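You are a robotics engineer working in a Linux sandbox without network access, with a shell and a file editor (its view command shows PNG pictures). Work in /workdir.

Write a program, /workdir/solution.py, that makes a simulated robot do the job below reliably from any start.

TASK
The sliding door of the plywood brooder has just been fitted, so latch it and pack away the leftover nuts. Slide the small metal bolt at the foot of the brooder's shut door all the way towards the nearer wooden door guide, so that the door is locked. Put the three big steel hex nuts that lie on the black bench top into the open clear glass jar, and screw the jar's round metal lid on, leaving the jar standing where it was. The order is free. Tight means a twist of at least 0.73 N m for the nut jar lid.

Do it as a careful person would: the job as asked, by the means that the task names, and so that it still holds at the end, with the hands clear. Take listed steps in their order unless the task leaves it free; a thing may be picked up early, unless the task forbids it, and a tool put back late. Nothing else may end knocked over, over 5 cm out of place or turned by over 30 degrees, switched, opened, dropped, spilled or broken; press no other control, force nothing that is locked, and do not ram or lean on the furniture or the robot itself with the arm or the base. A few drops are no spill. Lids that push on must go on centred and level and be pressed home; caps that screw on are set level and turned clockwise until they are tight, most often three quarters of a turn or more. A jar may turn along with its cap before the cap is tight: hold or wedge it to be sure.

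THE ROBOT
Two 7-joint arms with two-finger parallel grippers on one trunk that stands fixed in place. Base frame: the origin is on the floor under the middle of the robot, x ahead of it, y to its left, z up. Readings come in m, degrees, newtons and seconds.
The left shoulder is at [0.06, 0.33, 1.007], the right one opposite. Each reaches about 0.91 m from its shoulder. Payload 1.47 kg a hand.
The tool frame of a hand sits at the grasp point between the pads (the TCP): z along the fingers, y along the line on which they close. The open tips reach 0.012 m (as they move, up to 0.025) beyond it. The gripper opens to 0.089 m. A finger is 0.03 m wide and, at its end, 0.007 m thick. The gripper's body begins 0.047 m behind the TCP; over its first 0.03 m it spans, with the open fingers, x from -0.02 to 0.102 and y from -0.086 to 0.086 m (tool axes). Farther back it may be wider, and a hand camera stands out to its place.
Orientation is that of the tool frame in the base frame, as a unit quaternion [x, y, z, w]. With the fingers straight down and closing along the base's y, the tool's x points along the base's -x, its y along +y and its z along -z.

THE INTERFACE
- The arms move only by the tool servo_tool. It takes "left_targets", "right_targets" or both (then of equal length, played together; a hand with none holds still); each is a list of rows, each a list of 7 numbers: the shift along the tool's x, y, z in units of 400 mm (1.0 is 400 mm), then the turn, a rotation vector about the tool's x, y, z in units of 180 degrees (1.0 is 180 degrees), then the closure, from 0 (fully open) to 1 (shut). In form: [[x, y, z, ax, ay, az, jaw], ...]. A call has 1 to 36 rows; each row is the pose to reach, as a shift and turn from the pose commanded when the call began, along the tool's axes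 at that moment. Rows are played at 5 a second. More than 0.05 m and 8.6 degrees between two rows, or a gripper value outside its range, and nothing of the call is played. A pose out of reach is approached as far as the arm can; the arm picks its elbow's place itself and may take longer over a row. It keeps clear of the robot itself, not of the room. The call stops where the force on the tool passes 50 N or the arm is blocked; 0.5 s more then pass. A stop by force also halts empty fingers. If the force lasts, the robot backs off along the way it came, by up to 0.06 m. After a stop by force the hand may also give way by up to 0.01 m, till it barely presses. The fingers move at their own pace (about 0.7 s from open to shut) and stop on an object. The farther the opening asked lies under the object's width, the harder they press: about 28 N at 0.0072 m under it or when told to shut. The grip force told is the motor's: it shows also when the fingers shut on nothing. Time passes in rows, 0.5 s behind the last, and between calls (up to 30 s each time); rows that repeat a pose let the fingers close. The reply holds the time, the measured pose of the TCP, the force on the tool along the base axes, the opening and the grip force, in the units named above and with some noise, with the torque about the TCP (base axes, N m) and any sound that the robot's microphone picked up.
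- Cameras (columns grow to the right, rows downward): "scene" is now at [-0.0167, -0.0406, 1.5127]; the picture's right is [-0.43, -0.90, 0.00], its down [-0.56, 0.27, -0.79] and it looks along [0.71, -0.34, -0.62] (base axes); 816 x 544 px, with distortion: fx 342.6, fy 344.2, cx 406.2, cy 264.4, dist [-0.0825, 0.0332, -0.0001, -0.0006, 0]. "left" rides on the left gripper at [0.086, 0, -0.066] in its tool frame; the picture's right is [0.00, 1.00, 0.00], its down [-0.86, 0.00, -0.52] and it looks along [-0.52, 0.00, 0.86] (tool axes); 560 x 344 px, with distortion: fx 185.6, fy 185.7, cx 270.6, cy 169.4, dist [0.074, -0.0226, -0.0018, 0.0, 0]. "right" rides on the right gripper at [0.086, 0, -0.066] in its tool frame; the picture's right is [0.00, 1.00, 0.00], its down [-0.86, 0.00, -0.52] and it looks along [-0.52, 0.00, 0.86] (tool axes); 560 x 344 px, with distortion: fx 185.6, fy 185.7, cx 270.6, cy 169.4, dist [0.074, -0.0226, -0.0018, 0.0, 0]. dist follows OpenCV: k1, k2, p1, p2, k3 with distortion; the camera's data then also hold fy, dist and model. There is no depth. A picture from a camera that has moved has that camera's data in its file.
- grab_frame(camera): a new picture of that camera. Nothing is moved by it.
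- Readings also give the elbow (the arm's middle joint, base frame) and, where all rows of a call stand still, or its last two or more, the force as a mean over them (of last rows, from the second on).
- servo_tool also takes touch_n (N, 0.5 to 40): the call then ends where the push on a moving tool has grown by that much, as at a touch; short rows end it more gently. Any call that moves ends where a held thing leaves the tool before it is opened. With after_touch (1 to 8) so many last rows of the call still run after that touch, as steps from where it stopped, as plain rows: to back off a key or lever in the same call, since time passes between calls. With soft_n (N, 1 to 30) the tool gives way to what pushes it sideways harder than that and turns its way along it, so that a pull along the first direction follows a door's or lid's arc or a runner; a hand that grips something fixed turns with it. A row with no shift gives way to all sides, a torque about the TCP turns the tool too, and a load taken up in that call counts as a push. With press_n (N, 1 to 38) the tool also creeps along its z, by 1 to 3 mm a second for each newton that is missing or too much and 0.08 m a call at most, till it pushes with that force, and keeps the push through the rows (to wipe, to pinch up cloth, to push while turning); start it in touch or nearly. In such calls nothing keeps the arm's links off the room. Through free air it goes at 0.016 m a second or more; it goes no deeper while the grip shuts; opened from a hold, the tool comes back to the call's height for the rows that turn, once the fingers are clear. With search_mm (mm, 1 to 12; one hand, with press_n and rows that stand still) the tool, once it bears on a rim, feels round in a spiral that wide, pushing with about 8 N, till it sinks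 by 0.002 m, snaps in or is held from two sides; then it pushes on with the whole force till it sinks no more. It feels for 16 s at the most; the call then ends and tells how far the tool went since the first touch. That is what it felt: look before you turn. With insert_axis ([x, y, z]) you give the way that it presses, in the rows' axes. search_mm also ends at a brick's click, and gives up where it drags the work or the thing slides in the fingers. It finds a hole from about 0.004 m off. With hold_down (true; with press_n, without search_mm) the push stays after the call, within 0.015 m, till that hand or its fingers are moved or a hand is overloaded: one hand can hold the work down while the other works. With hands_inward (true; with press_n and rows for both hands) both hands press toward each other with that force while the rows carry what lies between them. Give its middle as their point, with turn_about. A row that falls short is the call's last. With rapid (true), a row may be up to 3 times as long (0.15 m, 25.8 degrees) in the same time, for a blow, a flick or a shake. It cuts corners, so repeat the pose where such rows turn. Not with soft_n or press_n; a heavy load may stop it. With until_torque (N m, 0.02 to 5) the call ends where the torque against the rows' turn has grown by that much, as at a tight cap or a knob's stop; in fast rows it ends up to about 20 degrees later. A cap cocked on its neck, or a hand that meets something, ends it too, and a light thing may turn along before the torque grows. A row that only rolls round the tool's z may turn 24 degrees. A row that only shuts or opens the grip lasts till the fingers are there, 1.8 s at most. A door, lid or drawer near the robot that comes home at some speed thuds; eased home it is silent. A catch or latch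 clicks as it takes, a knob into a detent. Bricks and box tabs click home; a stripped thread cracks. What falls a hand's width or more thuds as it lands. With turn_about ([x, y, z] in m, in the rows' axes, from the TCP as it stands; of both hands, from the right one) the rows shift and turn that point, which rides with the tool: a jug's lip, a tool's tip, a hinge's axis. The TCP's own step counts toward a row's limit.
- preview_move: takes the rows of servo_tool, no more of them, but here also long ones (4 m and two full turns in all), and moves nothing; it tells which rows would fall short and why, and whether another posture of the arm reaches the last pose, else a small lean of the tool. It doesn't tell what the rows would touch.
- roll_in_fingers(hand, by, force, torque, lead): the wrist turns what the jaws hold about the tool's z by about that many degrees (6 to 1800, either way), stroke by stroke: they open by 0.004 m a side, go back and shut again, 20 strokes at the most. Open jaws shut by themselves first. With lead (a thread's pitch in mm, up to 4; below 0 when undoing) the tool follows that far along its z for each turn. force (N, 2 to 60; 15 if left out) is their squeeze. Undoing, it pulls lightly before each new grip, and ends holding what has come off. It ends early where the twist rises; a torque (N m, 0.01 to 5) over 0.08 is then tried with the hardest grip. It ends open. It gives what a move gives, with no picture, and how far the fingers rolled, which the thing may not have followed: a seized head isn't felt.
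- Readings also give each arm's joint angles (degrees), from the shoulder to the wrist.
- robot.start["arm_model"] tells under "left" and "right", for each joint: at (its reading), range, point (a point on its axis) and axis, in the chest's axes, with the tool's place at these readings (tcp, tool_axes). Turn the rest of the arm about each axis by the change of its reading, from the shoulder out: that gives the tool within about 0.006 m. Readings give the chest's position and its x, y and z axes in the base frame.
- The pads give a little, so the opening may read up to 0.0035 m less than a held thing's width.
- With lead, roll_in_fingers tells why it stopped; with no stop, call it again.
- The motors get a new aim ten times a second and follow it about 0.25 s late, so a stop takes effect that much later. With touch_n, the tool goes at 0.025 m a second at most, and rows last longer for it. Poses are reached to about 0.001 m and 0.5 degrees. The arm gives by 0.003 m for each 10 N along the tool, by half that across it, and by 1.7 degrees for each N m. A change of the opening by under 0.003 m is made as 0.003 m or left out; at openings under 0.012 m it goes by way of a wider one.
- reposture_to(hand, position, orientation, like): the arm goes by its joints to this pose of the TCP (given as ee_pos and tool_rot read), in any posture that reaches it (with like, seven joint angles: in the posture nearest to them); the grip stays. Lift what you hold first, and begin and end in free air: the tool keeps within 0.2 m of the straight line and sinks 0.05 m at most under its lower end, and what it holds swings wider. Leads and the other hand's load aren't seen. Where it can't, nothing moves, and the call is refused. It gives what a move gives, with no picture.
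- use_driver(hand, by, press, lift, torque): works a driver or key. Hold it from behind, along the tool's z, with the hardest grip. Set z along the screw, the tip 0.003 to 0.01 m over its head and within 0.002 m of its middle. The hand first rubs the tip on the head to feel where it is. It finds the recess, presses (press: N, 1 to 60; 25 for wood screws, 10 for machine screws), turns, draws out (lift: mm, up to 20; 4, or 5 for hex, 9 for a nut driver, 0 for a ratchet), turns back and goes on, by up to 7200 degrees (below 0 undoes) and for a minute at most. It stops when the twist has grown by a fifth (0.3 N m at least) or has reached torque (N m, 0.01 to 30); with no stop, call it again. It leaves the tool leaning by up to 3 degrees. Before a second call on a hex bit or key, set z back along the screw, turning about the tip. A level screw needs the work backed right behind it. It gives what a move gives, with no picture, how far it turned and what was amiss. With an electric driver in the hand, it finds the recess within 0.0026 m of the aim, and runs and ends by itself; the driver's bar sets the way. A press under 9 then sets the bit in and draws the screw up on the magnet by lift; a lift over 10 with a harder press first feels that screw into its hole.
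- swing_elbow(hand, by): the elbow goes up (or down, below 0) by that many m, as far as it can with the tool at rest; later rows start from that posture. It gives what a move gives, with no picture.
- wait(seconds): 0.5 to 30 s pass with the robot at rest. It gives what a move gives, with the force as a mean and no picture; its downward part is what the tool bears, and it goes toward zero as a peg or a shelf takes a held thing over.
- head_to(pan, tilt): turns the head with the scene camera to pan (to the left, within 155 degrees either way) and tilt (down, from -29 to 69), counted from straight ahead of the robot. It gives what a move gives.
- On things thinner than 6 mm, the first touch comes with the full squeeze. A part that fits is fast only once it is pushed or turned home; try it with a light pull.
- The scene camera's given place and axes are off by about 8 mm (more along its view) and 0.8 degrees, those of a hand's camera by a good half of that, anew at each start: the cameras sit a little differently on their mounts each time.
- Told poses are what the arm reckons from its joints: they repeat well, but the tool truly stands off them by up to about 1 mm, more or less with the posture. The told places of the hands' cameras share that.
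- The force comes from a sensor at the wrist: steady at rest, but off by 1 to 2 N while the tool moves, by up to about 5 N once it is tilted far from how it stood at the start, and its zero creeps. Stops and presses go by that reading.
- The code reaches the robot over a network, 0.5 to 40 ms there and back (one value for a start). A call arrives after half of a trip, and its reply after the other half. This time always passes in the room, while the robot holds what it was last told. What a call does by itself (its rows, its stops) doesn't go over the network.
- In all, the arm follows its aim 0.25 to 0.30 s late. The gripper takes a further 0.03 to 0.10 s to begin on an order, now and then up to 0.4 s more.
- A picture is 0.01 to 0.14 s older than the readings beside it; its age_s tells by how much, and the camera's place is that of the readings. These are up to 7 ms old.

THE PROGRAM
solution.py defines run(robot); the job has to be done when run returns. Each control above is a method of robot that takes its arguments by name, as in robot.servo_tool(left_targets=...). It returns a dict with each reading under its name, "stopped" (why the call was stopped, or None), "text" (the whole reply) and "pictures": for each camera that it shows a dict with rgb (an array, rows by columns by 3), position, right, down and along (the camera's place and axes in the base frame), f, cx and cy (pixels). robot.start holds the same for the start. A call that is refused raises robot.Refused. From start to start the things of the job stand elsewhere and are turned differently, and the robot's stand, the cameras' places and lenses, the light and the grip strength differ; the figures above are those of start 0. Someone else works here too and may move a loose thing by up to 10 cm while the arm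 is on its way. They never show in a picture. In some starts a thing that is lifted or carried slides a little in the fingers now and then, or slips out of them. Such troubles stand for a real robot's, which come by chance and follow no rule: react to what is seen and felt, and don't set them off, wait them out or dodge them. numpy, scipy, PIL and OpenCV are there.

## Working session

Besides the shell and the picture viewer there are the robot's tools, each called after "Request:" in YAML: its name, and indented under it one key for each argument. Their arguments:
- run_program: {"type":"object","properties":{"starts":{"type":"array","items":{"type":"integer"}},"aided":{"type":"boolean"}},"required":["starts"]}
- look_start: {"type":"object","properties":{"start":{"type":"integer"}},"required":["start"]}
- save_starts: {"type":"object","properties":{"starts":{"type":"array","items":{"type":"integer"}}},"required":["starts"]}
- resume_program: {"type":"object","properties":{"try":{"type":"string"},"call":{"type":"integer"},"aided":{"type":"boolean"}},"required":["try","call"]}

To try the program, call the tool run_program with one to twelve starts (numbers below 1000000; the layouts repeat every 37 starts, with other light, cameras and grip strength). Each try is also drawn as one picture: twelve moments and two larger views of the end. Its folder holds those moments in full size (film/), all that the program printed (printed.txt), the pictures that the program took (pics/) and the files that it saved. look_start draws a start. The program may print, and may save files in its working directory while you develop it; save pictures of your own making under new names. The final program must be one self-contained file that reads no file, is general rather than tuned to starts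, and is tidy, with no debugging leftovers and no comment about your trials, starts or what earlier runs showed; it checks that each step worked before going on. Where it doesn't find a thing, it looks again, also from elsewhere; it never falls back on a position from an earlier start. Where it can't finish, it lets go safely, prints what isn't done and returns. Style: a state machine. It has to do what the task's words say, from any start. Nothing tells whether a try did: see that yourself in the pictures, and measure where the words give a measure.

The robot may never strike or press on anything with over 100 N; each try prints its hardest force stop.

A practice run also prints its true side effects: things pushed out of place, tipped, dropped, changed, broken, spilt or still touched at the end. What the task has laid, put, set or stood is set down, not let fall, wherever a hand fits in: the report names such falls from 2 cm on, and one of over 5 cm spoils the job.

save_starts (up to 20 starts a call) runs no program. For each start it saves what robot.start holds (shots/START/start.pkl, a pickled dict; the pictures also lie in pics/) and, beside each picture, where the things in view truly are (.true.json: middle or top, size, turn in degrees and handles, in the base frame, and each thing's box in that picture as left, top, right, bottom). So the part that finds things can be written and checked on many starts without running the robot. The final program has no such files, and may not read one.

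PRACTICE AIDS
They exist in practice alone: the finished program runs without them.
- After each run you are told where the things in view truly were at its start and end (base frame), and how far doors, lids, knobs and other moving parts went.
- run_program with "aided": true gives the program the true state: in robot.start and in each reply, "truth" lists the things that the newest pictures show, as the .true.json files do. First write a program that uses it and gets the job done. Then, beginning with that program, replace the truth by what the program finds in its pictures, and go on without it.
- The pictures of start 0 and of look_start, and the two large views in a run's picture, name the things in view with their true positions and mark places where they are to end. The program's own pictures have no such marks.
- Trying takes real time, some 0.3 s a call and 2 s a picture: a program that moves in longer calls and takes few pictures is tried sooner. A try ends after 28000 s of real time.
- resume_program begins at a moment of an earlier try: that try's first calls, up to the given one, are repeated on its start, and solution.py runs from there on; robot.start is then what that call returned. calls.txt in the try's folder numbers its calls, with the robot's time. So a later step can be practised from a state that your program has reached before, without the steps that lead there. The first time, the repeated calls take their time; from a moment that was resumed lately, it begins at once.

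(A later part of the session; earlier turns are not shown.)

View /workdir/v/edge.png

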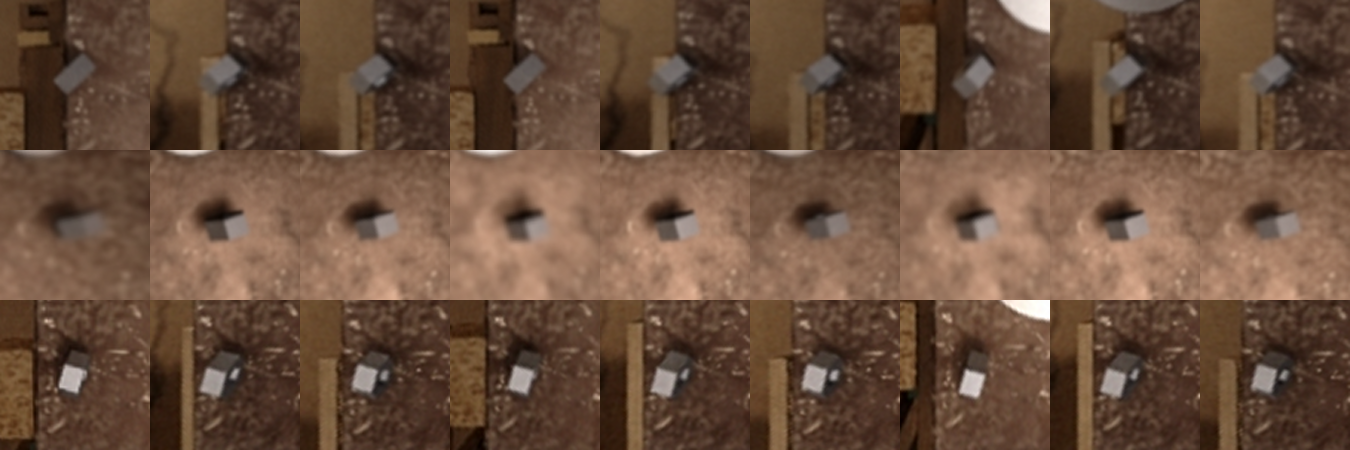

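```bash
cd /workdir && ls && cat build.sh && wc -l src/* && cat src/00_head.py src/10_geometry.py src/20_view.py
```

```text
__pycache__
build.sh
cal.pkl
chk.py
dev.py
ds.py
e1.py
e2.py
e3.py
e4.py
e5.py
e6.py
ed.py
exp
lg.sh
lib.py
mkf.py
mont.py
moved.py
pics
runs
shots
show.sh
solution.py
src
src_bak_ctx5
start0
summ.py
sv.py
t1.py
t10.py
t11.py
t12.py
t13.py
t14.py
t15.py
t16.py
t17.py
t18.py
t19.py
t2.py
t20.py
t21.py
t22.py
t23.py
t24.py
t3.py
t4.py
t5.py
t6.py
t7.py
t8.py
t9.py
tab.py
v
#!/bin/bash
# usage: build.sh [hook files...]
cd /workdir; cat src/*.py "$@" > solution.py; python3 -m py_compile solution.py && wc -l solution.py
   71 src/00_head.py
   80 src/10_geometry.py
   90 src/20_view.py
  116 src/21_brooder.py
   56 src/22_calibrate.py
   88 src/24_things.py
  245 src/30_planner.py
  134 src/40_arm.py
  130 src/45_paths.py
  463 src/50_job.py
 1473 total
"""Latch the brooder's door, put the three nuts into the jar and screw the jar's lid on.

One hand does the work, guided by its camera; the other holds the jar while the lid is turned.
Lengths are in metres, angles in radians. The brooder's frame has its origin on the floor under
the open bolt, x along the door towards the side wall, y out of the door and z up.
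"""
from collections import Counter, namedtuple
from enum import Enum, auto
from itertools import combinations, product

import cv2
import numpy as np
from scipy import ndimage
from scipy.optimize import least_squares
from scipy.spatial.transform import Rotation

DEG = np.pi / 180
UP = np.array([0.0, 0.0, 1.0])
SIDES = ('left', 'right')

# The loose things.
NUT_COUNT = 3
NUT_RADIUS, NUT_HEIGHT = 0.015, 0.013
LID_RADIUS, LID_HEIGHT = 0.0365, 0.013
JAR_RADIUS, JAR_HEIGHT, NECK_RADIUS = 0.036, 0.103, 0.0293
JAR_WEIGHT = 1.9                        # N, when empty
LID_OVERLAP = 0.006                     # how far the loose lid sinks over the jar's neck
CAPPED_HEIGHT = JAR_HEIGHT - LID_OVERLAP + LID_HEIGHT
LEAD = 0.004 / (360 * DEG)              # how far the lid sinks as it turns
SEATED, TIGHT, SURELY_TIGHT, TIGHT_AIM = 0.35, 0.73, 0.8, 0.95      # twists on the lid, N m

# The bench and the brooder, in the brooder's frame.
BENCH_HEIGHT = 0.88
BENCH_MIDDLE = np.array([0.06, 0.2, BENCH_HEIGHT])
SAFE_HEIGHT, CLEAR_HEIGHT = 1.045, 1.33         # a tool passes over the jar, over the brooder
SCREWS = np.array([(x, 0.0035, z) for x in (-0.0859, 0.2229) for z in (0.9255, 0.9905, 1.0555)])
KNOB_OPEN = np.array([0.007, 0.015, 0.916])
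KNOB_RADIUS, BOLT_TRAVEL = 0.005, 0.022
BOLT_FORCES = (10, 18, 26, 34, 40, 40)          # N, tried in turn on a stiff bolt
WORK_AREA = np.array([[-0.125, 0.02], [0.31, 0.385]])
SOLIDS = np.array([                     # from and to in x, y and z
    [-0.300, 0.320, -0.40, -0.010, 0.88, 1.220],    # front wall and door
    [-0.205, 0.320, -0.10, 0.014, 0.88, 0.894],     # ledge
    [-0.114, -0.044, -0.10, 0.004, 0.88, 1.116],    # near guide
    [0.180, 0.254, -0.10, 0.004, 0.88, 1.116],      # far guide
    [-0.050, 0.210, -0.10, 0.005, 1.15, 1.190],     # door handle
    [0.315, 0.900, -0.40, 0.415, 0.88, 1.240],      # side wing
    [-3.000, 3.000, -3.00, -0.250, 0.00, 3.000],    # everything behind the brooder
    [0.500, 3.000, -3.00, 0.415, 0.00, 3.000],      # everything beyond the wing
])

# The gripper.
FULL_OPENING = 0.0887
GIVE = 0.0007                                   # of the arm across the tool, m per N
PAD_HALF_WIDTH, FINGER_THICKNESS = 0.015, 0.007
HAND_CAMERA = np.array([0.086, 0.0, -0.066])
SIGHT_LINE = np.array([-0.375, 0.0, 0.927])     # through the part of its picture above the fingers


class Setback(Exception):
    """A step did not work out; the state machine decides what to try next."""


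class OutOfReach(Setback):
    """The arm has no clear way to do what was asked of it."""


class Lost(Setback):
    """The brooder is not where it was thought to be."""


# ---------------------------------------------------------------- geometry

def unit(v):
    v = np.asarray(v, float)
    return v / np.linalg.norm(v, axis=-1, keepdims=True)


def heading(angle):
    """The level unit vector at this angle from x."""
    return np.array([np.cos(angle), np.sin(angle), 0.0])


def turn(axis, angle):
    """The rotation matrix about a unit axis, or a stack of them for an array of angles."""
    k = np.array([[0, -axis[2], axis[1]], [axis[2], 0, -axis[0]], [-axis[1], axis[0], 0]])
    angle = np.asarray(angle, float)[..., None, None]
    return np.eye(3) + np.sin(angle) * k + (1 - np.cos(angle)) * (k @ k)


def rotvec(matrix):
    return Rotation.from_matrix(matrix).as_rotvec()


def hand_axes(azimuth, lean=0.0):
    """Tool axes with the fingers down and closing level, and the camera on the azimuth's side.

    A positive lean tips the wrist towards that side, a negative one away from it.
    """
    z = -np.cos(lean) * UP - np.sin(lean) * heading(azimuth)
    x = np.cos(lean) * heading(azimuth) - np.sin(lean) * UP
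    return np.column_stack([x, np.cross(z, x), z])


def tip_reach(opening):
    """How far the finger tips stand beyond the TCP: their links swing as the jaws close."""
    return np.sqrt(0.055 ** 2 - (opening / 2 - 0.009) ** 2) - 0.0299


class Pose(namedtuple('Pose', 'p R')):
    """A position and three axes (the columns of R) in the base frame."""

    def to_base(self, points):
        return self.p + np.asarray(points) @ self.R.T

    def to_local(self, points):
        return (np.asarray(points) - self.p) @ self.R

    def shifted(self, shift):
        return Pose(self.p + shift, self.R)

    def at_height(self, z):
        return self.shifted((z - self.p[2]) * UP)

    def swung(self, centre, angle):
        """This pose turned about the upright through centre, anticlockwise from above."""
        spin = turn(UP, angle)
        return Pose(centre + spin @ (self.p - centre), spin @ self.R)

    def towards(self, goal, share):
        spin = Rotation.from_rotvec(share * rotvec(self.R.T @ goal.R)).as_matrix()
        return Pose(self.p + share * (goal.p - self.p), self.R @ spin)

    def offset(self, goal):
        """The distance and the angle to another pose."""
        return np.linalg.norm(goal.p - self.p), np.linalg.norm(rotvec(self.R.T @ goal.R))

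    @property
    def azimuth(self):
        """The level direction of x, taken from y so that it holds for a leaning hand too."""
        return np.arctan2(self.R[1, 1], self.R[0, 1]) + np.pi / 2


def level_frame(x, y, yaw):
    return Pose(np.array([x, y, 0.0]), turn(UP, yaw))


def flat_distance(a, b):
    return np.linalg.norm((np.asarray(a) - b)[..., :2], axis=-1)




# ---------------------------------------------------------------- cameras

def blur(image, sigma):
    return cv2.GaussianBlur(image, (0, 0), sigma)


def grid_of(centre, half, step):
    """Level points round a centre, as rows along y by columns along x."""
    ticks = np.arange(-round(half / step), round(half / step) + 1) * step
    x, y = np.meshgrid(ticks, ticks)
    return np.asarray(centre) + np.stack([x, y, np.zeros_like(x)], -1)


class View:
    """A picture together with its camera, and with the robot's own parts masked out."""

    def __init__(self, picture, balls=None, mount_error=None):
        axes = np.column_stack([picture['right'], picture['down'], picture['along']])
        self.told = Pose(np.array(picture['position'], float), Rotation.from_matrix(axes).as_matrix())
        self.camera = self.told
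        if mount_error is not None:
            self.correct(mount_error)
        self.focal = np.array([picture['f'], picture.get('fy', picture['f'])])
        self.centre = np.array([picture['cx'], picture['cy']])
        self.dist = np.array(picture.get('dist', np.zeros(5)), float)
        self.rgb = np.asarray(picture['rgb'], np.float32)
        self.grey = self.rgb.mean(2)
        self.open = np.ones_like(self.grey) if balls is None else self.unhidden(*balls)
        colour = np.log(blur(self.rgb, 1.0) + 4)
        self.blueness = colour[..., 2] - colour[..., 1]
        wood = np.percentile(self.blueness[self.open > 0], 30) if self.open.any() else 0.0
        self.steel = np.clip((self.blueness - wood) / 0.25, 0, 1)

    def correct(self, mount_error):
        """Applies a shift and a turn of the camera on its mount, in the camera's own axes."""
        self.camera = Pose(self.told.to_base(mount_error[:3]),
                           self.told.R @ Rotation.from_rotvec(mount_error[3:]).as_matrix())

    def distort(self, x, y):
        k1, k2, p1, p2, k3 = self.dist
        r2 = x * x + y * y
        gain = 1 + r2 * (k1 + r2 * (k2 + r2 * k3))
        return np.stack([x * gain + 2 * p1 * x * y + p2 * (r2 + 2 * x * x),
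                         y * gain + 2 * p2 * x * y + p1 * (r2 + 2 * y * y)], -1)

    def project(self, points):
        """The pixels of points; those far outside the field of view come out as -1000."""
        x, y, z = np.moveaxis(self.camera.to_local(points), -1, 0)
        ahead = np.hypot(x, y) < 1.75 * z
        z = np.where(ahead, z, 1.0)
        return np.where(ahead[..., None], self.distort(x / z, y / z) * self.focal + self.centre, -1000.0)

    def rays(self, pixels):
        aim = (np.asarray(pixels, float) - self.centre) / self.focal
        xy = aim
        for _ in range(8):
            xy = np.clip(xy + aim - self.distort(xy[..., 0], xy[..., 1]), -1.8, 1.8)
        return unit(np.concatenate([xy, np.ones_like(xy[..., :1])], -1) @ self.camera.R.T)

    def at_height(self, pixels, z):
        """Where the lines of sight through pixels meet a level plane."""
        rays = self.rays(pixels)
        return self.camera.p + rays * (z - self.camera.p[2]) / rays[..., 2:]

    def sample(self, image, points, method=cv2.INTER_LINEAR):
        """The values of an image of this view at points in space; zero outside of it."""
        pixels = self.project(points).astype(np.float32)
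        count = pixels.size // 2
        rows = np.resize(pixels, (count // 1024 + 1, 1024, 2))
        values = cv2.remap(image, rows, None, method).reshape(-1, *image.shape[2:])
        return values[:count].reshape(pixels.shape[:-1] + image.shape[2:])

    def shows(self, points):
        return self.sample(self.open, points) > 0.99

    def pixel_size(self, point):
        return np.linalg.norm(point - self.camera.p) / self.focal[0]

    def unhidden(self, centres, radii):
        """One where none of these balls stands in the line of sight, else zero."""
        height, width = self.grey.shape
        pixels = np.stack(np.meshgrid(np.arange(1.5, width, 4), np.arange(1.5, height, 4)), -1)
        to_ball = centres - self.camera.p
        distance = np.linalg.norm(to_ball, axis=1)
        apart = distance > radii + 0.02
        limit = np.sqrt(1 - ((radii[apart] + 0.004) / distance[apart]) ** 2)
        free = np.all(self.rays(pixels) @ unit(to_ball[apart]).T < limit, axis=2)
        return cv2.resize(free.astype(np.float32), (width, height), interpolation=cv2.INTER_NEAREST)
```

```bash
cd /workdir && cat src/21_brooder.py src/22_calibrate.py
```

```text
# ---------------------------------------------------------------- finding the brooder

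def peak_of(response):
    """The highest value of a map, and its column and row to a fraction of a cell."""
    row, column = np.unravel_index(np.argmax(response), response.shape)
    place = np.array([column, row], float)
    if 0 < row < response.shape[0] - 1 and 0 < column < response.shape[1] - 1:
        for axis, (a, b, c) in enumerate((response[row, column - 1:column + 2],
                                          response[row - 1:row + 2, column])):
            place[axis] += 0.5 * (a - c) / min(a - 2 * b + c, -1e-9)
    return float(response[row, column]), place


def bench_corners(views, count=8):
    """Frames in which the grey bench top would lie in a corner of two wooden walls."""
    step = 0.01
    points = grid_of([0.3, 0.0, BENCH_HEIGHT], 1.1, step)
    evidence = sum((2 * view.sample(view.steel, points) - 1) * view.shows(points) for view in views)
    evidence = np.clip(evidence, -1.5, 1.5).astype(np.float32)
    pivot = np.array([0.2, 0.1, 0.0])
    yaws = np.arange(0, 360, 3) * DEG
    scores = []
    for yaw in yaws:
        x, y, _ = np.moveaxis(grid_of(np.zeros(3), 0.42, step) @ turn(UP, yaw) + pivot, -1, 0)
        kernel = np.zeros(x.shape, np.float32)
        for weight, x0, x1, y0, y1 in ((1.0, -0.05, 0.31, 0.03, 0.28),
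                                       (-0.4, -0.12, 0.40, -0.08, 0.01),
                                       (-0.4, 0.33, 0.41, 0.01, 0.36)):
            part = (x0 < x) & (x < x1) & (y0 < y) & (y < y1)
            kernel += weight * part / part.sum()
        scores.append(cv2.filter2D(evidence, -1, kernel, borderType=cv2.BORDER_CONSTANT))
    scores = np.array(scores)
    peaks = np.argwhere(scores == ndimage.maximum_filter(scores, (9, 7, 7), mode='wrap'))
    peaks = peaks[np.argsort(-scores[tuple(peaks.T)])[:count]]
    return [level_frame(*(points[row, column] - turn(UP, yaws[k]) @ pivot)[:2], yaws[k])
            for k, row, column in peaks]


def dark_spots(view):
    """The contrast of small dark spots on plain wood, such as screw heads; zero elsewhere."""
    spots = np.zeros_like(view.grey)
    for radius in (3, 5, 8):
        shade = np.log(blur(view.grey, radius / 5) + 4)
        around = np.array([np.roll(shade, np.round(radius * heading(angle)[:2]).astype(int), (0, 1))
                           for angle in np.arange(12) * 30 * DEG])
        spots = np.maximum(spots, around.min(0) - shade - 0.3 * np.ptp(around, axis=0))
    return spots * (blur(view.steel, 5) < 0.6) * view.open


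def screw_marks(view):
    """One at and close to what may be a screw head, zero elsewhere."""
    return blur(cv2.dilate(np.minimum(dark_spots(view) / 0.12, 1), np.ones((3, 3))), 0.6)


def fit_screws(views, marks, frame, shift, step, swing, lifts=(0.0,)):
    """The frame near this one that lays the door guides' screws on marks, and their sum there."""
    shifts = grid_of(np.zeros(3), shift, step).reshape(-1, 1, 3)
    middle = frame.to_base(SCREWS.mean(0))
    facing = [(view, own) for view, own in zip(views, marks) if frame.to_local(view.camera.p)[1] > 0.03]
    best = (frame, 0.0)
    for angle, lift in product(np.linspace(-swing, swing, 15), lifts if facing else ()):
        turned = frame.swung(middle, angle)
        screws = turned.to_base(SCREWS) + shifts + lift * UP
        hits = sum(view.sample(own, screws).sum(1) for view, own in facing) - 10 * abs(lift)
        if hits.max() > best[1]:
            best = (turned.shifted(shifts[hits.argmax(), 0]), hits.max())
    return best


def alike(frame, other):
    distance, angle = frame.offset(other)
    return distance < 0.06 and angle < 15 * DEG


def find_brooder(views):
    """The brooder's likeliest frame, good to a centimetre or two, and whether it is beyond doubt."""
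    marks = [screw_marks(view) for view in views]
    found = []
    for corner in bench_corners(views):
        fits = [fit_screws([view], [own], corner, 0.045, 0.003, 7 * DEG, np.linspace(-0.012, 0.012, 5))
                for view, own in zip(views, marks)]
        frame, weights = corner, 1e-6
        for fitted, hits in fits:
            weight = max(0.0, hits - 3.2) ** 2
            weights += weight
            frame = frame.towards(fitted, weight / weights)
        found.append((sum(max(0.0, hits - 2) for _, hits in fits), frame))
    support, frame = max(found, key=lambda entry: entry[0])
    rivals = [other for other, rival in found if not alike(frame, rival)]
    return frame, support > 2.5 + max(rivals + [1.5])


def refine_brooder(views, frame):
    """The brooder's frame to a millimetre, from calibrated views."""
    frame, hits = fit_screws(views, [screw_marks(view) for view in views], frame, 0.044, 0.002, 6 * DEG)
    if hits < 5:
        raise Lost('the door guides are not where they seemed to be')
    spots = [blur(dark_spots(view), 0.7) for view in views]
    return fit_screws(views, spots, frame, 0.004, 0.0004, 1.0 * DEG)[0]


def bolt_travel(views, frame):
    """How far the bolt's knob has been slid from its open place, or None if it is not seen."""
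    travels = np.arange(-0.006, BOLT_TRAVEL + 0.006, 0.0005)
    profiles = []
    for view in views:
        line = frame.to_base(KNOB_OPEN - travels[:, None] * [1, 0, 0])
        knobs = line[:, None] + grid_of(np.zeros(3), 0.002, 0.001).reshape(-1, 3)
        beside = [knobs + side * 0.009 * frame.R[:, 0] for side in (-1, 1)]
        if all(view.shows(points).all() for points in beside):
            knob, *wood = (view.sample(view.blueness, points).mean(1) for points in [knobs] + beside)
            profiles.append(knob - np.mean(wood, axis=0))
    profile = np.mean(profiles, axis=0) if profiles else np.zeros(1)
    return travels[profile.argmax()] if profile.max() > 0.08 else None


# ---------------------------------------------------------------- calibrating a hand's camera

def scratch_matches(views, frame, reach):
    """Pixels of two views each that show the same scratches on the bench."""
    step, half = 0.001, 16
    centre = [*WORK_AREA.mean(0), BENCH_HEIGHT]
    points = frame.to_base(grid_of(centre, 0.26, step))
    textures, usable = [], []
    for view in views:
        detail = view.sample(view.grey, points, cv2.INTER_CUBIC)
        detail = blur(detail, 0.8) - blur(detail, 3.5)
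        textures.append(detail / (np.sqrt(blur(detail ** 2, 5)) + 1.0))
        on_bench = view.shows(points) & (blur(view.sample(view.steel, points), 3) > 0.5)
        usable.append(ndimage.minimum_filter(on_bench, 2 * half + 1, mode='constant'))
    matches = []
    wide = half + reach
    for a, b in combinations(range(len(views)), 2):
        for row, column in product(range(wide, len(points) - wide, 18), repeat=2):
            if usable[a][row, column] and usable[b][row, column]:
                patch = textures[a][row - half:row + half + 1, column - half:column + half + 1]
                window = textures[b][row - wide:row + wide + 1, column - wide:column + wide + 1]
                likeness, place = peak_of(cv2.matchTemplate(window, patch, cv2.TM_CCOEFF_NORMED))
                if likeness > 0.45:
                    shift = frame.R[:, :2] @ (place - reach) * step
                    here = points[row, column]
                    matches.append((a, b, *views[a].project(here), *views[b].project(here + shift)))
    return np.array(matches).reshape(-1, 6)


def calibrate(views, frame):
    """Finds how a hand's camera sits on its mount, so that its views of the bench agree."""
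    usual = np.array([0.004, 0.004, 0.008] + [0.5 * DEG] * 3)

    def misfit(error, matches):
        ends = np.zeros((2, len(matches), 2))
        for index, view in enumerate(views):
            view.correct(error)
            for end in (0, 1):
                own = matches[:, end] == index
                ends[end, own] = view.at_height(matches[own, 2 + 2 * end:4 + 2 * end], BENCH_HEIGHT)[:, :2]
        return np.concatenate([(ends[0] - ends[1]).ravel() / 0.0004, error / usual])

    error = np.zeros(6)
    for reach, scales in ((22, (6, 2)), (4, (1,))):
        for view in views:
            view.correct(error)
        matches = scratch_matches(views, frame, reach)
        for scale in scales:
            error = least_squares(misfit, error, x_scale=usual, loss='cauchy', f_scale=scale,
                                  args=(matches,)).x
    agreeing = np.linalg.norm(misfit(error, matches)[:-6].reshape(-1, 2), axis=1) < 2
    if agreeing.sum() < 20:
        raise Lost('the views of the bench do not agree')
    return error
```

```bash
cd /workdir && cat src/24_things.py
```

```text
# ---------------------------------------------------------------- finding the loose things

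class Layer:
    """A view redrawn on a plane, a millimetre to the cell, where round things look round."""

    STEP, RIM = 0.001, 45

    def __init__(self, view, plane, half):
        self.plane, self.half = plane, round(half / self.STEP)
        points = plane.to_base(grid_of(np.zeros(3), (self.half + self.RIM) * self.STEP, self.STEP))
        self.colour = np.log(blur(np.maximum(view.sample(view.rgb, points, cv2.INTER_CUBIC), 0), 0.8) + 4)
        self.shown = view.shows(points)

    def circle(self, image, radius, count):
        """For each cell the image's values at evenly spread points on a circle round it."""
        size = 2 * self.half + 1
        middle = self.half + self.RIM
        places = middle + radius / self.STEP * np.array(
            [heading(angle)[:2] for angle in np.linspace(0, 2 * np.pi, count, endpoint=False)])
        image = np.ascontiguousarray(image, np.float32)
        return np.array([cv2.getRectSubPix(image, (size, size), tuple(place)) for place in places])

    def sees(self, radius, count):
        return self.circle(self.shown, radius, count) > 0.99


def nut_response(layer):
    """High at the middle of an even, pale ring that has a darker hole and darker surroundings."""
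    blue = layer.colour[..., 2]
    pale = blue - layer.colour[..., 0]
    ring = np.sort(layer.circle(blue, 0.0098, 12), axis=0)
    over_hole = ring[1] - layer.circle(blue, 0.002, 4).mean(0)
    over_bench = ring[1] - np.median(layer.circle(blue, 0.018, 12), axis=0)
    paler = layer.circle(pale, 0.0098, 12).mean(0) - np.median(layer.circle(pale, 0.019, 12), axis=0)
    score = np.tanh(np.minimum(np.minimum(over_hole, over_bench), 3 * paler) / 0.7)
    return score - 0.7 * (ring[-2] - ring[1]), layer.sees(0.017, 12).all(0)


def lid_response(layer):
    """High at the middle of a disc that is even up to its edge and differs from what is beyond."""
    seen = layer.sees(LID_RADIUS + 0.003, 32)
    outside, inside, deep = (layer.circle(layer.colour[..., 2], LID_RADIUS + d, 32)
                             for d in (0.002, -0.0025, -0.007))
    edge = np.tanh((np.abs(inside - outside) - 2.5 * np.abs(inside - deep)) / 0.25)
    count = seen.sum(0)
    return (edge * seen).sum(0) / np.maximum(count, 20), count >= 16


def rim_response(layer):
    """High at the middle of the thin, pale ring that the jar's mouth makes."""
    pale = layer.colour[..., 2] - 0.9 * layer.colour[..., 0]
    seen = layer.sees(NECK_RADIUS + 0.004, 60) & layer.sees(NECK_RADIUS - 0.004, 60)
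    outside, rim, inside = (layer.circle(pale, NECK_RADIUS + d, 60) for d in (0.0037, 0, -0.0037))
    ridge = np.tanh((rim - np.maximum(outside, inside)) / 0.03)
    count = seen.sum(0)
    return (ridge * seen).sum(0) / np.maximum(count, 36), count >= 20


Feature = namedtuple('Feature', 'name response least height')
NUT_TOP = Feature('nut', nut_response, 0.3, NUT_HEIGHT)
LID_TOP = Feature('lid', lid_response, 0.62, LID_HEIGHT)
JAR_MOUTH = Feature('jar', rim_response, 0.47, JAR_HEIGHT)
JAR_CAP = Feature('capped jar', lid_response, 0.62, CAPPED_HEIGHT)


def locate(views, feature, middle, half, expected=None):
    """The places round middle where views show a feature, the clearest first.

    Less evidence is asked for at the place where the feature is expected.
    """
    plane = level_frame(*middle[:2], 0).at_height(BENCH_HEIGHT + feature.height)
    points = grid_of(plane.p, half, Layer.STEP)
    scores = [np.where(seen, score, 0)
              for score, seen in (feature.response(Layer(view, plane, half)) for view in views)]
    score = np.sort(scores, axis=0)[-2:].mean(0)
    rank = score.copy()
    if expected is not None:
        rank[flat_distance(points, expected) < 0.005] *= 1.4
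    places = []
    while rank.max() > feature.least and len(places) < 12:
        distance = flat_distance(points, points.reshape(-1, 3)[rank.argmax()])
        near = score * (distance < 0.006)
        weights = np.maximum(near - 0.65 * near.max(), 0)
        places.append(np.tensordot(weights, points, 2) / weights.sum())
        rank[distance < 0.022] = 0
    return places
```

```bash
cd /workdir && cat src/30_planner.py src/40_arm.py src/45_paths.py
```

```text
# ---------------------------------------------------------------- planning

def hand_balls(opening):
    """Balls that cover a hand, in its tool frame: centres, radii and the room each needs."""
    y, tip = opening / 2, tip_reach(opening)
    balls = [(0.088, 0, -0.073, 0.024, 0.004), (0.06, 0, -0.1, 0.014, 0.004)]
    for s in (-1, 1):
        balls += [(x, s * (y + 0.004), tip - z, 0.004, 0.0)
                  for x in (-0.011, 0.011) for z in (0.004, 0.016, 0.028)]
        balls += [(0, s * (y + 0.011), tip - 0.046, 0.012, 0.002),
                  (0, s * (y + 0.026), tip - 0.061, 0.013, 0.003),
                  (0, s * (y + 0.028), tip - 0.086, 0.015, 0.003)]
        balls += [(0, s * 0.018, z, 0.039, 0.004) for z in (-0.087, -0.12)]
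        balls += [(x, s * 0.03, -0.064, 0.016, 0.002) for x in (-0.016, 0.016)]
    balls = np.array(balls)
    return balls[:, :3], balls[:, 3], balls[:, 4]


class Chain:
    """The kinematics of one arm, for many postures at once."""

    LEVER = 0.25        # weighs angles against distances

    def __init__(self, start, side):
        model = start['arm_model'][side]
        chest = Pose(np.array(start['chest position']), np.array(start['chest axes']).T)
        self.read_at = np.radians(model['at'])
        self.axes = unit(np.array(model['axis']) @ chest.R.T)
        self.points = chest.to_base(model['point'])
        tool_axes = Rotation.from_matrix(chest.R @ np.array(model['tool_axes']).T).as_matrix()
        self.tool = Pose(chest.to_base(model['tcp']), tool_axes)
        self.low, self.high = np.radians(model['range']).T
        self.shoulder = self.points[1]

    def forward(self, q):
        """The TCPs, the tool axes, and a point and an axis for each joint."""
        spin, shift = np.tile(np.eye(3), (len(q), 1, 1)), np.zeros((len(q), 3))
        points, axes = [], []
        for j in range(7):
            points.append(spin @ self.points[j] + shift)
            axes.append(spin @ self.axes[j])
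            spin = spin @ turn(self.axes[j], q[:, j] - self.read_at[j])
            shift = points[j] - spin @ self.points[j]
        return (spin @ self.tool.p + shift, spin @ self.tool.R,
                np.stack(points, 1), np.stack(axes, 1))

    def pose(self, q):
        p, R, _, _ = self.forward(q[None])
        return Pose(p[0], R[0])

    def jacobian(self, q):
        p, R, points, axes = self.forward(q)
        rows = np.concatenate([np.cross(axes, p[:, None] - points), self.LEVER * axes], 2)
        return p, R, rows.transpose(0, 2, 1)

    def solve(self, p, R, q, rounds, margin=0.0):
        """Least-motion inverse kinematics, as the arm's own servo does it."""
        for left in range(rounds, -1, -1):
            now_p, now_R, jac = self.jacobian(q)
            error = np.hstack([p - now_p, self.LEVER * rotvec(R @ now_R.transpose(0, 2, 1))])
            miss = np.linalg.norm(error, axis=1)
            if not left or miss.max() < 3e-4:
                return q, miss < 1.5e-3
            back = jac.transpose(0, 2, 1)
            step = (back @ np.linalg.solve(jac @ back + 2e-4 * np.eye(6), error[..., None]))[..., 0]
            step *= np.minimum(1, 0.4 / (np.abs(step).max(1, keepdims=True) + 1e-9))
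            q = np.clip(q + step, self.low + margin, self.high - margin)

    def ease(self, q):
        """How far postures are from the joints' ends and from a singular stretch; 1 is ample."""
        to_end = np.minimum(q - self.low, self.high - q).min(1)
        weakest = np.linalg.svd(self.jacobian(q)[2], compute_uv=False)[:, -1]
        return np.minimum((to_end - 6 * DEG) / (20 * DEG), (weakest - 0.02) / 0.04)

    def balls(self, q, opening):
        """Balls that cover the arm from the shoulder out: centres, radii, the room each needs."""
        p, R, points, axes = self.forward(q)
        shoulder, upper, elbow, wrist, flange = (points[:, j] for j in (1, 2, 3, 4, 6))
        fore = axes[:, 4] * np.sign(np.sum(axes[:, 4] * (wrist - elbow), 1))[:, None]
        links = [(shoulder + s * 0.08 * axes[:, 1], 0.07) for s in (-1, 1)]
        links += [(0.6 * shoulder + 0.4 * upper, 0.075), (0.3 * shoulder + 0.7 * upper, 0.065)]
        links += [(elbow + s * 0.06 * axes[:, 3], 0.06) for s in (-1, 1)]
        links += [(wrist - d * fore, 0.057) for d in (0.27, 0.2, 0.13)]
        links += [(wrist - d * fore + s * w * axes[:, 5], 0.05)
                  for d, w in ((0.07, 0.035), (0.0, 0.045)) for s in (-1, 1)]
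        links += [(flange - d * R[:, :, 2], r) for d, r in ((0.1, 0.05), (0.05, 0.046), (0, 0.043))]
        centres, radii, room = hand_balls(opening)
        return (np.concatenate([np.stack([c for c, _ in links], 1),
                                p[:, None] + centres @ R.transpose(0, 2, 1)], 1),
                np.concatenate([[r for _, r in links], radii]),
                np.concatenate([np.full(len(links), 0.012), room]))


class Space:
    """What one arm has to keep clear of: the brooder, the bench, the robot and upright things."""

    UPPER_ARM, WRIST = 4, 9     # the counts of an arm's balls before its elbow and its wrist

    def __init__(self, chain, opening, frame, things, other_arm):
        self.chain, self.opening, self.frame, self.other_arm = chain, opening, frame, other_arm
        robot = [(-0.08, 0.0, 0.06, 1.42), (-0.06, 0.0, 0.11, 1.62)]
        self.posts = np.array(robot + [(p[0], p[1], radius, top) for p, radius, top in things])
        self.post_feet = np.where(np.arange(len(self.posts)) == 1, 1.42, 0.0)

    def gaps(self, q):
        """For each posture the least spare room of all balls, and of those above the fingers."""
        centres, radii, room = self.chain.balls(q, self.opening)
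        over = np.abs(self.frame.to_local(centres)[:, :, None] - SOLIDS.reshape(-1, 3, 2).mean(2))
        over -= np.diff(SOLIDS.reshape(-1, 3, 2))[..., 0] / 2
        gap = (np.linalg.norm(np.maximum(over, 0), axis=3) + np.minimum(over.max(3), 0)).min(2)
        gap = np.minimum(gap, centres[..., 2] - BENCH_HEIGHT)
        out = np.linalg.norm(centres[:, :, None, :2] - self.posts[:, :2], axis=3) - self.posts[:, 2]
        above = np.maximum(centres[..., 2:] - self.posts[:, 3], self.post_feet - centres[..., 2:])
        to_post = np.hypot(np.maximum(out, 0), np.maximum(above, 0))
        gap = np.minimum(gap, (to_post + np.minimum(np.maximum(out, above), 0)).min(2))
        if self.other_arm is not None:
            others, sizes = self.other_arm
            squares = (centres ** 2).sum(2)[..., None] - 2 * centres @ others.T + (others ** 2).sum(1)
            gap = np.minimum(gap, (np.sqrt(np.abs(squares)) - sizes).min(2))
        own = np.linalg.norm(centres[:, self.WRIST:, None] - centres[:, None, :self.UPPER_ARM], axis=3)
        own = (own - radii[:self.UPPER_ARM]).min(2)
        gap[:, self.WRIST:] = np.minimum(gap[:, self.WRIST:], own)
        gap -= radii + room
        return gap.min(1), gap[:, room > 0].min(1)


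Option = namedtuple('Option', 'cost poses')
Plan = namedtuple('Plan', 'cost poses route end')


class Planner:
    """Picks one of several tool paths, and a posture in which the arm can follow it."""

    def __init__(self, space, rng):
        self.space, self.chain, self.rng = space, space.chain, rng

    def trace(self, q, paths, tolerance=0.0):
        """Runs postures along tool paths: those that get through, their end and their strain."""
        alive, strain = np.arange(len(q)), np.zeros(len(q))
        for leg in range(len(paths[0])):
            if not len(alive):
                break
            from_p, from_R, _, _ = self.chain.forward(q)
            shift = np.array([paths[i][leg].p for i in alive]) - from_p
            spin = rotvec(from_R.transpose(0, 2, 1) @ np.array([paths[i][leg].R for i in alive]))
            size = max(np.linalg.norm(shift, axis=1).max() / 0.025,
                       np.linalg.norm(spin, axis=1).max() / (10 * DEG))
            steps = int(size) + 1
            for step in range(1, steps + 1):
                share = step / steps
                R = from_R @ Rotation.from_rotvec(share * spin).as_matrix()
                q, good = self.chain.solve(from_p + share * shift, R, q, 4)
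                least, body = self.space.gaps(q)
                ease = self.chain.ease(q)
                good &= np.linalg.norm(spin, axis=1) < 172 * DEG
                excused = leg == 0 and step < steps and step <= 3
                good &= (least > (tolerance if excused else 0)) & (excused | (ease > 0))
                strain = np.maximum(strain, 2 * (1 - np.clip(body / 0.03, 0, 1)) ** 2
                                    + 2 * (1 - np.clip(ease, 0, 1)) ** 2)
                alive, q, strain, from_p, from_R, shift, spin = (
                    a[good] for a in (alive, q, strain, from_p, from_R, shift, spin))
                if not len(alive):
                    break
        return alive, q, strain

    def direct(self, q, options):
        """The plans that need straight tool moves only, the best first."""
        tolerance = min(0.0, self.space.gaps(q[None])[0][0]) - 0.002
        alive, ends, strain = self.trace(np.tile(q, (len(options), 1)),
                                         [o.poses for o in options], tolerance)
        plans = [Plan(options[i].cost + s + 0.15 * np.linalg.norm(end - q), options[i].poses, [], end)
                 for i, end, s in zip(alive, ends, strain)]
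        return sorted(plans, key=lambda plan: plan.cost)

    def postured(self, q, options, seeds=700):
        """The plans that begin in a posture of their own, the best first, not yet routed."""
        picks = np.arange(max(seeds, len(options))) % len(options)
        guesses = 0.85 * self.rng.uniform(self.chain.low, self.chain.high, (len(picks), 7))
        near = self.rng.random(len(picks)) < 0.4
        guesses[near] = q + 0.3 * guesses[near]
        firsts, good = self.chain.solve(np.array([options[i].poses[0].p for i in picks]),
                                        np.array([options[i].poses[0].R for i in picks]),
                                        guesses, 30, 15 * DEG)
        picks, firsts = picks[good], firsts[good]
        if not len(picks):
            return []
        alive, ends, strain = self.trace(firsts, [options[i].poses for i in picks])
        plans = [Plan(options[picks[i]].cost + s + 0.8 + 0.15 * np.linalg.norm(firsts[i] - q),
                      options[picks[i]].poses, [firsts[i]], end)
                 for i, end, s in zip(alive, ends, strain)]
        return sorted(plans, key=lambda plan: plan.cost)

    def choose(self, q, options, acceptable=None):
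        """The best plan that the arm can get to from posture q, or None."""
        plans = self.direct(q, options)[:3]
        if acceptable or not plans or plans[0].cost > min(o.cost for o in options) + 1.2:
            plans = sorted(plans + self.postured(q, options)[:12], key=lambda plan: plan.cost)
        for plan in plans:
            if acceptable is None or acceptable(plan):
                route = self.route(q, plan.route[0]) if plan.route else []
                if route is not None:
                    return plan._replace(route=route)
        return None

    def route(self, start, goal):
        """Postures that lead from start to goal by straight joint moves, or None."""
        end_gaps, end_heights = self.space.gaps(np.array([start, goal]))[0], self.heights(start, goal)

        def free(a, b):
            count = int(np.abs(b - a).max() / (4 * DEG)) + 2
            q = np.linspace(a, b, count)
            need = np.full(count, 0.025)
            for end, gap in zip((start, goal), end_gaps):
                need = np.minimum(need, gap - 0.002 + 0.03 * np.linalg.norm(q - end, axis=1))
            lowest = min(end_heights.min(), BENCH_HEIGHT + JAR_HEIGHT + 0.07) - 0.02
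            return np.all(self.space.gaps(q)[0] > need) and self.heights(*q).min() > lowest

        if free(start, goal):
            return [goal]
        trees = [[[start]], [[goal]]]
        low, high = self.chain.low + 10 * DEG, self.chain.high - 10 * DEG
        for attempt in range(600):
            own, other = trees[attempt % 2], trees[1 - attempt % 2]
            aim = start + self.rng.random() * (goal - start)
            aim = np.clip(aim + self.rng.normal(0, 0.35 + attempt / 400, 7), low, high)
            branch = min(own, key=lambda b: np.linalg.norm(b[-1] - aim))
            aim = branch[-1] + (aim - branch[-1]) * min(1, 1.2 / np.linalg.norm(aim - branch[-1]))
            if not free(branch[-1], aim):
                continue
            own.append(branch + [aim])
            meeting = min(other, key=lambda b: np.linalg.norm(b[-1] - aim))
            if free(aim, meeting[-1]):
                path = (own[-1] + meeting[::-1])[::-1 if attempt % 2 else 1]
                route, at = [], 0
                while at < len(path) - 1:
                    at = next((k for k in range(len(path) - 1, at + 1, -1) if free(path[at], path[k])),
                              at + 1)
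                    route.append(path[at])
                return route
        return None

    def heights(self, *postures):
        return self.chain.forward(np.array(postures))[0][:, 2]


# ---------------------------------------------------------------- moving

class Rig:
    """The robot's controls, its cameras and its latest readings."""

    def __init__(self, robot):
        self.robot, self.readings = robot, dict(robot.start)
        self.arms = [Arm(self, side) for side in SIDES]

    def call(self, control, **arguments):
        try:
            reply = getattr(self.robot, control)(**arguments)
        except self.robot.Refused as refusal:
            raise Setback(f'{control} was refused: {refusal}') from refusal
        self.readings.update(reply)
        return reply

    def view_of(self, picture, mount_error=None):
        centres, radii = zip(*(arm.balls() for arm in self.arms))
        return View(picture, (np.concatenate(centres), np.concatenate(radii)), mount_error)

    def look(self, camera, mount_error=None):
        return self.view_of(self.call('grab_frame', camera=camera)['pictures'][camera], mount_error)


class Arm:
    """One arm with its gripper and its camera."""

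    def __init__(self, rig, side):
        self.rig, self.side = rig, side
        self.chain = Chain(rig.readings, side)
        self.closure = float(np.clip(1 - self.opening / FULL_OPENING, 0, 1))
        self.mount_error = None
        self.load = None

    def reading(self, name):
        return np.array(self.rig.readings[f'{self.side}_{name}'], float)

    @property
    def pose(self):
        return Pose(self.reading('ee_pos'), Rotation.from_quat(self.reading('tool_rot')).as_matrix())

    @property
    def q(self):
        return np.radians(self.reading('joint angles'))

    @property
    def opening(self):
        return float(self.reading('opening'))

    def balls(self):
        """The centres and the radii of balls that cover the arm and what it carries."""
        centres, radii, _ = self.chain.balls(self.q[None], self.opening)
        drift = self.pose.p - self.chain.pose(self.q).p
        carried = self.load.outline(self.pose) if self.load else np.zeros((0, 3))
        return np.vstack([centres[0] + drift, carried]), np.append(radii, [0.007] * len(carried))

    def holds(self, width):
        """Whether the jaws are squeezing something of about this width."""
        return abs(self.opening - width) < 0.0055 and self.reading('gripper_force') > 8

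    def weigh(self):
        """The downward force on the hand, at rest."""
        self.rig.call('wait', seconds=1.0)
        return -self.reading('force')[2]

    def twist_about(self, axis):
        """The torque on the hand about the upright through a point, anticlockwise from above."""
        return float((self.reading('torque') + np.cross(self.pose.p - axis, self.reading('force')))[2])

    def play(self, poses, **options):
        """Runs the tool through close-set poses; tells why it was stopped, or None."""
        for first in range(0, len(poses), 36):
            now = self.pose
            rows = [[*(now.to_local(pose.p) / 0.4), *(rotvec(now.R.T @ pose.R) / np.pi), self.closure]
                    for pose in poses[first:first + 36]]
            rows = {f'{self.side}_targets': np.array(rows).tolist()}
            stopped = self.rig.call('servo_tool', **rows, **options)['stopped']
            if stopped:
                return stopped
        return None

    def slide(self, *goals, step=0.03, settle=1, **options):
        """Moves the tool in straight lines; tells why it was stopped, or None."""
        poses, at = [], self.pose
        for goal in goals:
            distance, angle = at.offset(goal)
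            count = int(max(distance / step, angle / (7.5 * DEG))) + 1
            poses += [at.towards(goal, k / count) for k in range(1, count + 1)]
            at = goal
        return self.play(poses + [at] * settle, **options)

    def move(self, *goals, step=0.03, within=0.002):
        """Moves the tool in straight lines through free air, and makes sure that it arrives."""
        for _ in range(3):
            stopped = self.slide(*goals, step=step)
            if stopped:
                raise Setback(f'the {self.side} hand was {stopped}')
            distance, angle = self.pose.offset(goals[-1])
            if distance < within and angle < 1.5 * DEG:
                return
            if distance > 0.02:
                break
            goals = goals[-1:]
        if distance > 0.004 or angle > 3 * DEG:
            raise Setback(f'the {self.side} hand fell short by {distance:.3f} m')

    def feel(self, goal, force, step=0.004):
        """Moves gently towards a pose; tells whether the tool met something on the way."""
        return bool(self.slide(goal, step=step, touch_n=force))

    def grip(self, opening):
        self.closure = float(np.clip(1 - opening / FULL_OPENING, 0, 1))
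        self.play([self.pose] * 4)

    def begin(self, plan):
        """Takes the arm to the first pose of a plan."""
        for q in plan.route:
            self.reposture(self.q, q)
        self.move(plan.poses[0])

    def reposture(self, start, goal):
        """Goes by the joints, in legs short enough to stay near the way that was checked."""
        legs = int(np.abs(goal - start).max() / (75 * DEG)) + 1
        for q in np.linspace(start, goal, legs + 1)[1:]:
            pose = self.chain.pose(q)
            reply = self.rig.call('reposture_to', hand=self.side, position=pose.p.tolist(),
                                  orientation=Rotation.from_matrix(pose.R).as_quat().tolist(),
                                  like=np.degrees(q).tolist())
            if reply['stopped'] or np.abs(self.q - q).max() > 20 * DEG:
                raise Setback(f'the {self.side} arm did not reach the posture asked')

    def look(self):
        return self.rig.look(self.side, self.mount_error)


# ---------------------------------------------------------------- the tool's paths

Part = namedtuple('Part', 'name radius height feature opening rise')
NUT = Part('nut', NUT_RADIUS, NUT_HEIGHT, NUT_TOP, 0.047, JAR_HEIGHT + 0.001)
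LID = Part('lid', LID_RADIUS, LID_HEIGHT, LID_TOP, FULL_OPENING, JAR_HEIGHT - LID_OVERLAP)
CARRY_LIFT = JAR_HEIGHT + 0.045


class Load(namedtuple('Load', 'part place grasp')):
    """A part in the hand: where the middle of its top lay, and the pose that took it up."""

    def outline(self, tool):
        points = grid_of(np.zeros(3), self.part.radius, 0.005).reshape(-1, 3)
        points = points[flat_distance(points, 0) < self.part.radius - 0.005] - self.part.height / 2 * UP
        return tool.to_base(self.grasp.to_local(self.place + points))

    def over(self, place, rise, swing=0.0):
        """The tool's pose with the part level over a place, so much higher than it lay."""
        shift = np.append((place - self.place)[:2], rise)
        return self.grasp.swung(self.place, swing).shifted(shift)


def grasp_pose(part, top, azimuth, lean):
    """The pose that takes a round part by its sides, the finger tips just above its foot."""
    R, tip = hand_axes(azimuth, lean), tip_reach(2 * part.radius)
    corner = np.sign(lean) * PAD_HALF_WIDTH
    touch = R @ [corner * min(0.7, abs(lean) / (40 * DEG)), 0, tip - 0.005]
    return Pose(top - touch, R).at_height(top[2] - part.height + 0.0025 - (R @ [corner, 0, tip])[2])


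def hand_choices(leans):
    """Azimuths and leans of a hand that works from above, with what each costs."""
    return [(azimuth * DEG, lean * DEG, abs(lean) / 20)
            for azimuth, lean in product(range(0, 360, 15), leans)]


def carry_options(part, top, jar):
    """Over a part, down to it, up again, over the jar and down to its mouth."""
    options = []
    for azimuth, lean, cost in hand_choices((0, -12, 12, -24, 24, -36)):
        load = Load(part, top, grasp_pose(part, top, azimuth, lean))
        above = load.over(top, CARRY_LIFT)
        options.append(Option(cost, [above, load.grasp, above, load.over(jar, CARRY_LIFT),
                                     load.over(jar, part.rise + 0.004)]))
    return options


def delivery_options(load, jar, misses):
    """To where the camera sees the jar's mouth past the load, then over it and down to it."""
    options = []
    for swing, back in product(range(-180, 180, 15), (0.07, 0.035) if misses else (0,)):
        above, down = (load.over(jar, rise, swing * DEG) for rise in (CARRY_LIFT, load.part.rise + 0.004))
        camera, line = above.to_base(HAND_CAMERA) + (0.02 + 0.03 * misses) * UP, above.R @ [-0.2, 0, 1]
        seen = camera + line * (jar[2] - camera[2]) / line[2] + back * heading(above.azimuth)
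        sight = above.shifted(jar - seen + (0.02 + 0.03 * misses) * UP)
        options.append(Option(abs(abs(swing) - 45 * max(0, misses - 1)) / 30 - 10 * back,
                              [sight, above, down]))
    return options


def lookout_options(frame, rng):
    """Poses high in front of where the door may be, in no fixed order."""
    return [Option(rng.random() + abs(off) / 45 + 3 * abs(x - 0.05),
                   [Pose(frame.to_base([x, y, CLEAR_HEIGHT]),
                         frame.R @ hand_axes((90 + off) * DEG, 15 * DEG))])
            for x, y, off in product((-0.15, 0.05), (0.2, 0.3, 0.4), range(-90, 91, 30))]


def viewpoints(frame, aim, distance, azimuth, leans):
    """Poses from which a hand's camera sees a point of the brooder's frame, from about this side."""
    options = []
    for off, (rank, lean), stretch in product((0, -15, 15, -30, 30, -50, 50, -75, 75),
                                              enumerate(leans), (1.0, 0.88, 1.15, 1.35)):
        R = frame.R @ hand_axes((azimuth + off) * DEG, lean * DEG)
        camera = frame.to_base(aim) - stretch * distance * R @ SIGHT_LINE
        options.append(Option(abs(off) / 70 + 0.1 * rank + 3 * abs(stretch - 1),
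                              [Pose(camera - R @ HAND_CAMERA, R)]))
    return options


def latch_options(frame, travel):
    """The shut fingers, leaning off the door, go down beside the knob and push it along."""
    along = -frame.R[:, 0]
    half = np.array([PAD_HALF_WIDTH, FINGER_THICKNESS, 0])
    options = []
    for (azimuth, cost), tilt in product(((90, 0), (0, 0.5), (180, 0.5), (270, 1)), (27, 20, 34, 42)):
        R = frame.R @ turn([1, 0, 0], -tilt * DEG) @ hand_axes(azimuth * DEG)
        ahead, doorward = along @ R, np.cross(R[:, 2], frame.R[:, 0]) @ R
        touch = half * ahead + (half - 0.006) * doorward * [1, 1, 0] + (tip_reach(0) - 0.005) * UP
        at_open_knob = Pose(frame.to_base(KNOB_OPEN) - KNOB_RADIUS * along - R @ touch, R)
        ready = at_open_knob.shifted((travel - 0.008) * along)
        home = at_open_knob.shifted(BOLT_TRAVEL * along)
        back = -0.13 * R[:, 2]
        options.append(Option(cost + abs(tilt - 27) / 30,
                              [ready.shifted(back), ready, home, home.shifted(back)]))
    return options


def hold_options(jar):
    """A nearly level hand comes down beside the jar and slides round its belly."""
    options = []
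    for azimuth, pitch in product(range(0, 360, 10), (4, 12, 22)):
        R = hand_axes((azimuth + 180) * DEG, (pitch - 90) * DEG)
        hold = Pose(jar, R).at_height(BENCH_HEIGHT + 0.052).shifted(-0.002 * R[:, 2])
        near = hold.shifted(-0.085 * R[:, 2])
        options.append(Option(pitch / 25, [near.shifted(0.1 * UP - 0.02 * R[:, 2]), near, hold]))
    return options


def stroke_options(top):
    """Over the lid on the jar, down to it and clockwise round with it."""
    options = []
    for (azimuth, lean, cost), stroke in product(hand_choices((0, -15, 15, -28)), (90, 50)):
        start = grasp_pose(LID, top, azimuth, lean).shifted(-0.001 * UP)
        arc = [start.swung(top, -share * stroke * DEG) for share in (0.5, 1)]
        options.append(Option(1.5 * cost + (90 - stroke) / 35, [start.shifted(0.06 * UP), start, *arc]))
    return options


def parking_options(arm, bench_middle):
    """Poses high up on the arm's own side, away from the work."""
    options = []
    out = np.sign(arm.chain.shoulder[1])
    for x, y, off in product((0.15, 0.25, 0.32), (0.2, 0.3, 0.4, 0.5), (0, -45, 45, -90, 90, 180)):
        pose = Pose(np.array([x, out * y, 1.2]), hand_axes(arm.pose.azimuth + off * DEG))
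        near = max(0.0, 0.55 - flat_distance(pose.p, bench_middle))
        options.append(Option(8 * near + abs(off) / 200 + arm.pose.offset(pose)[0], [pose]))
    return options
```

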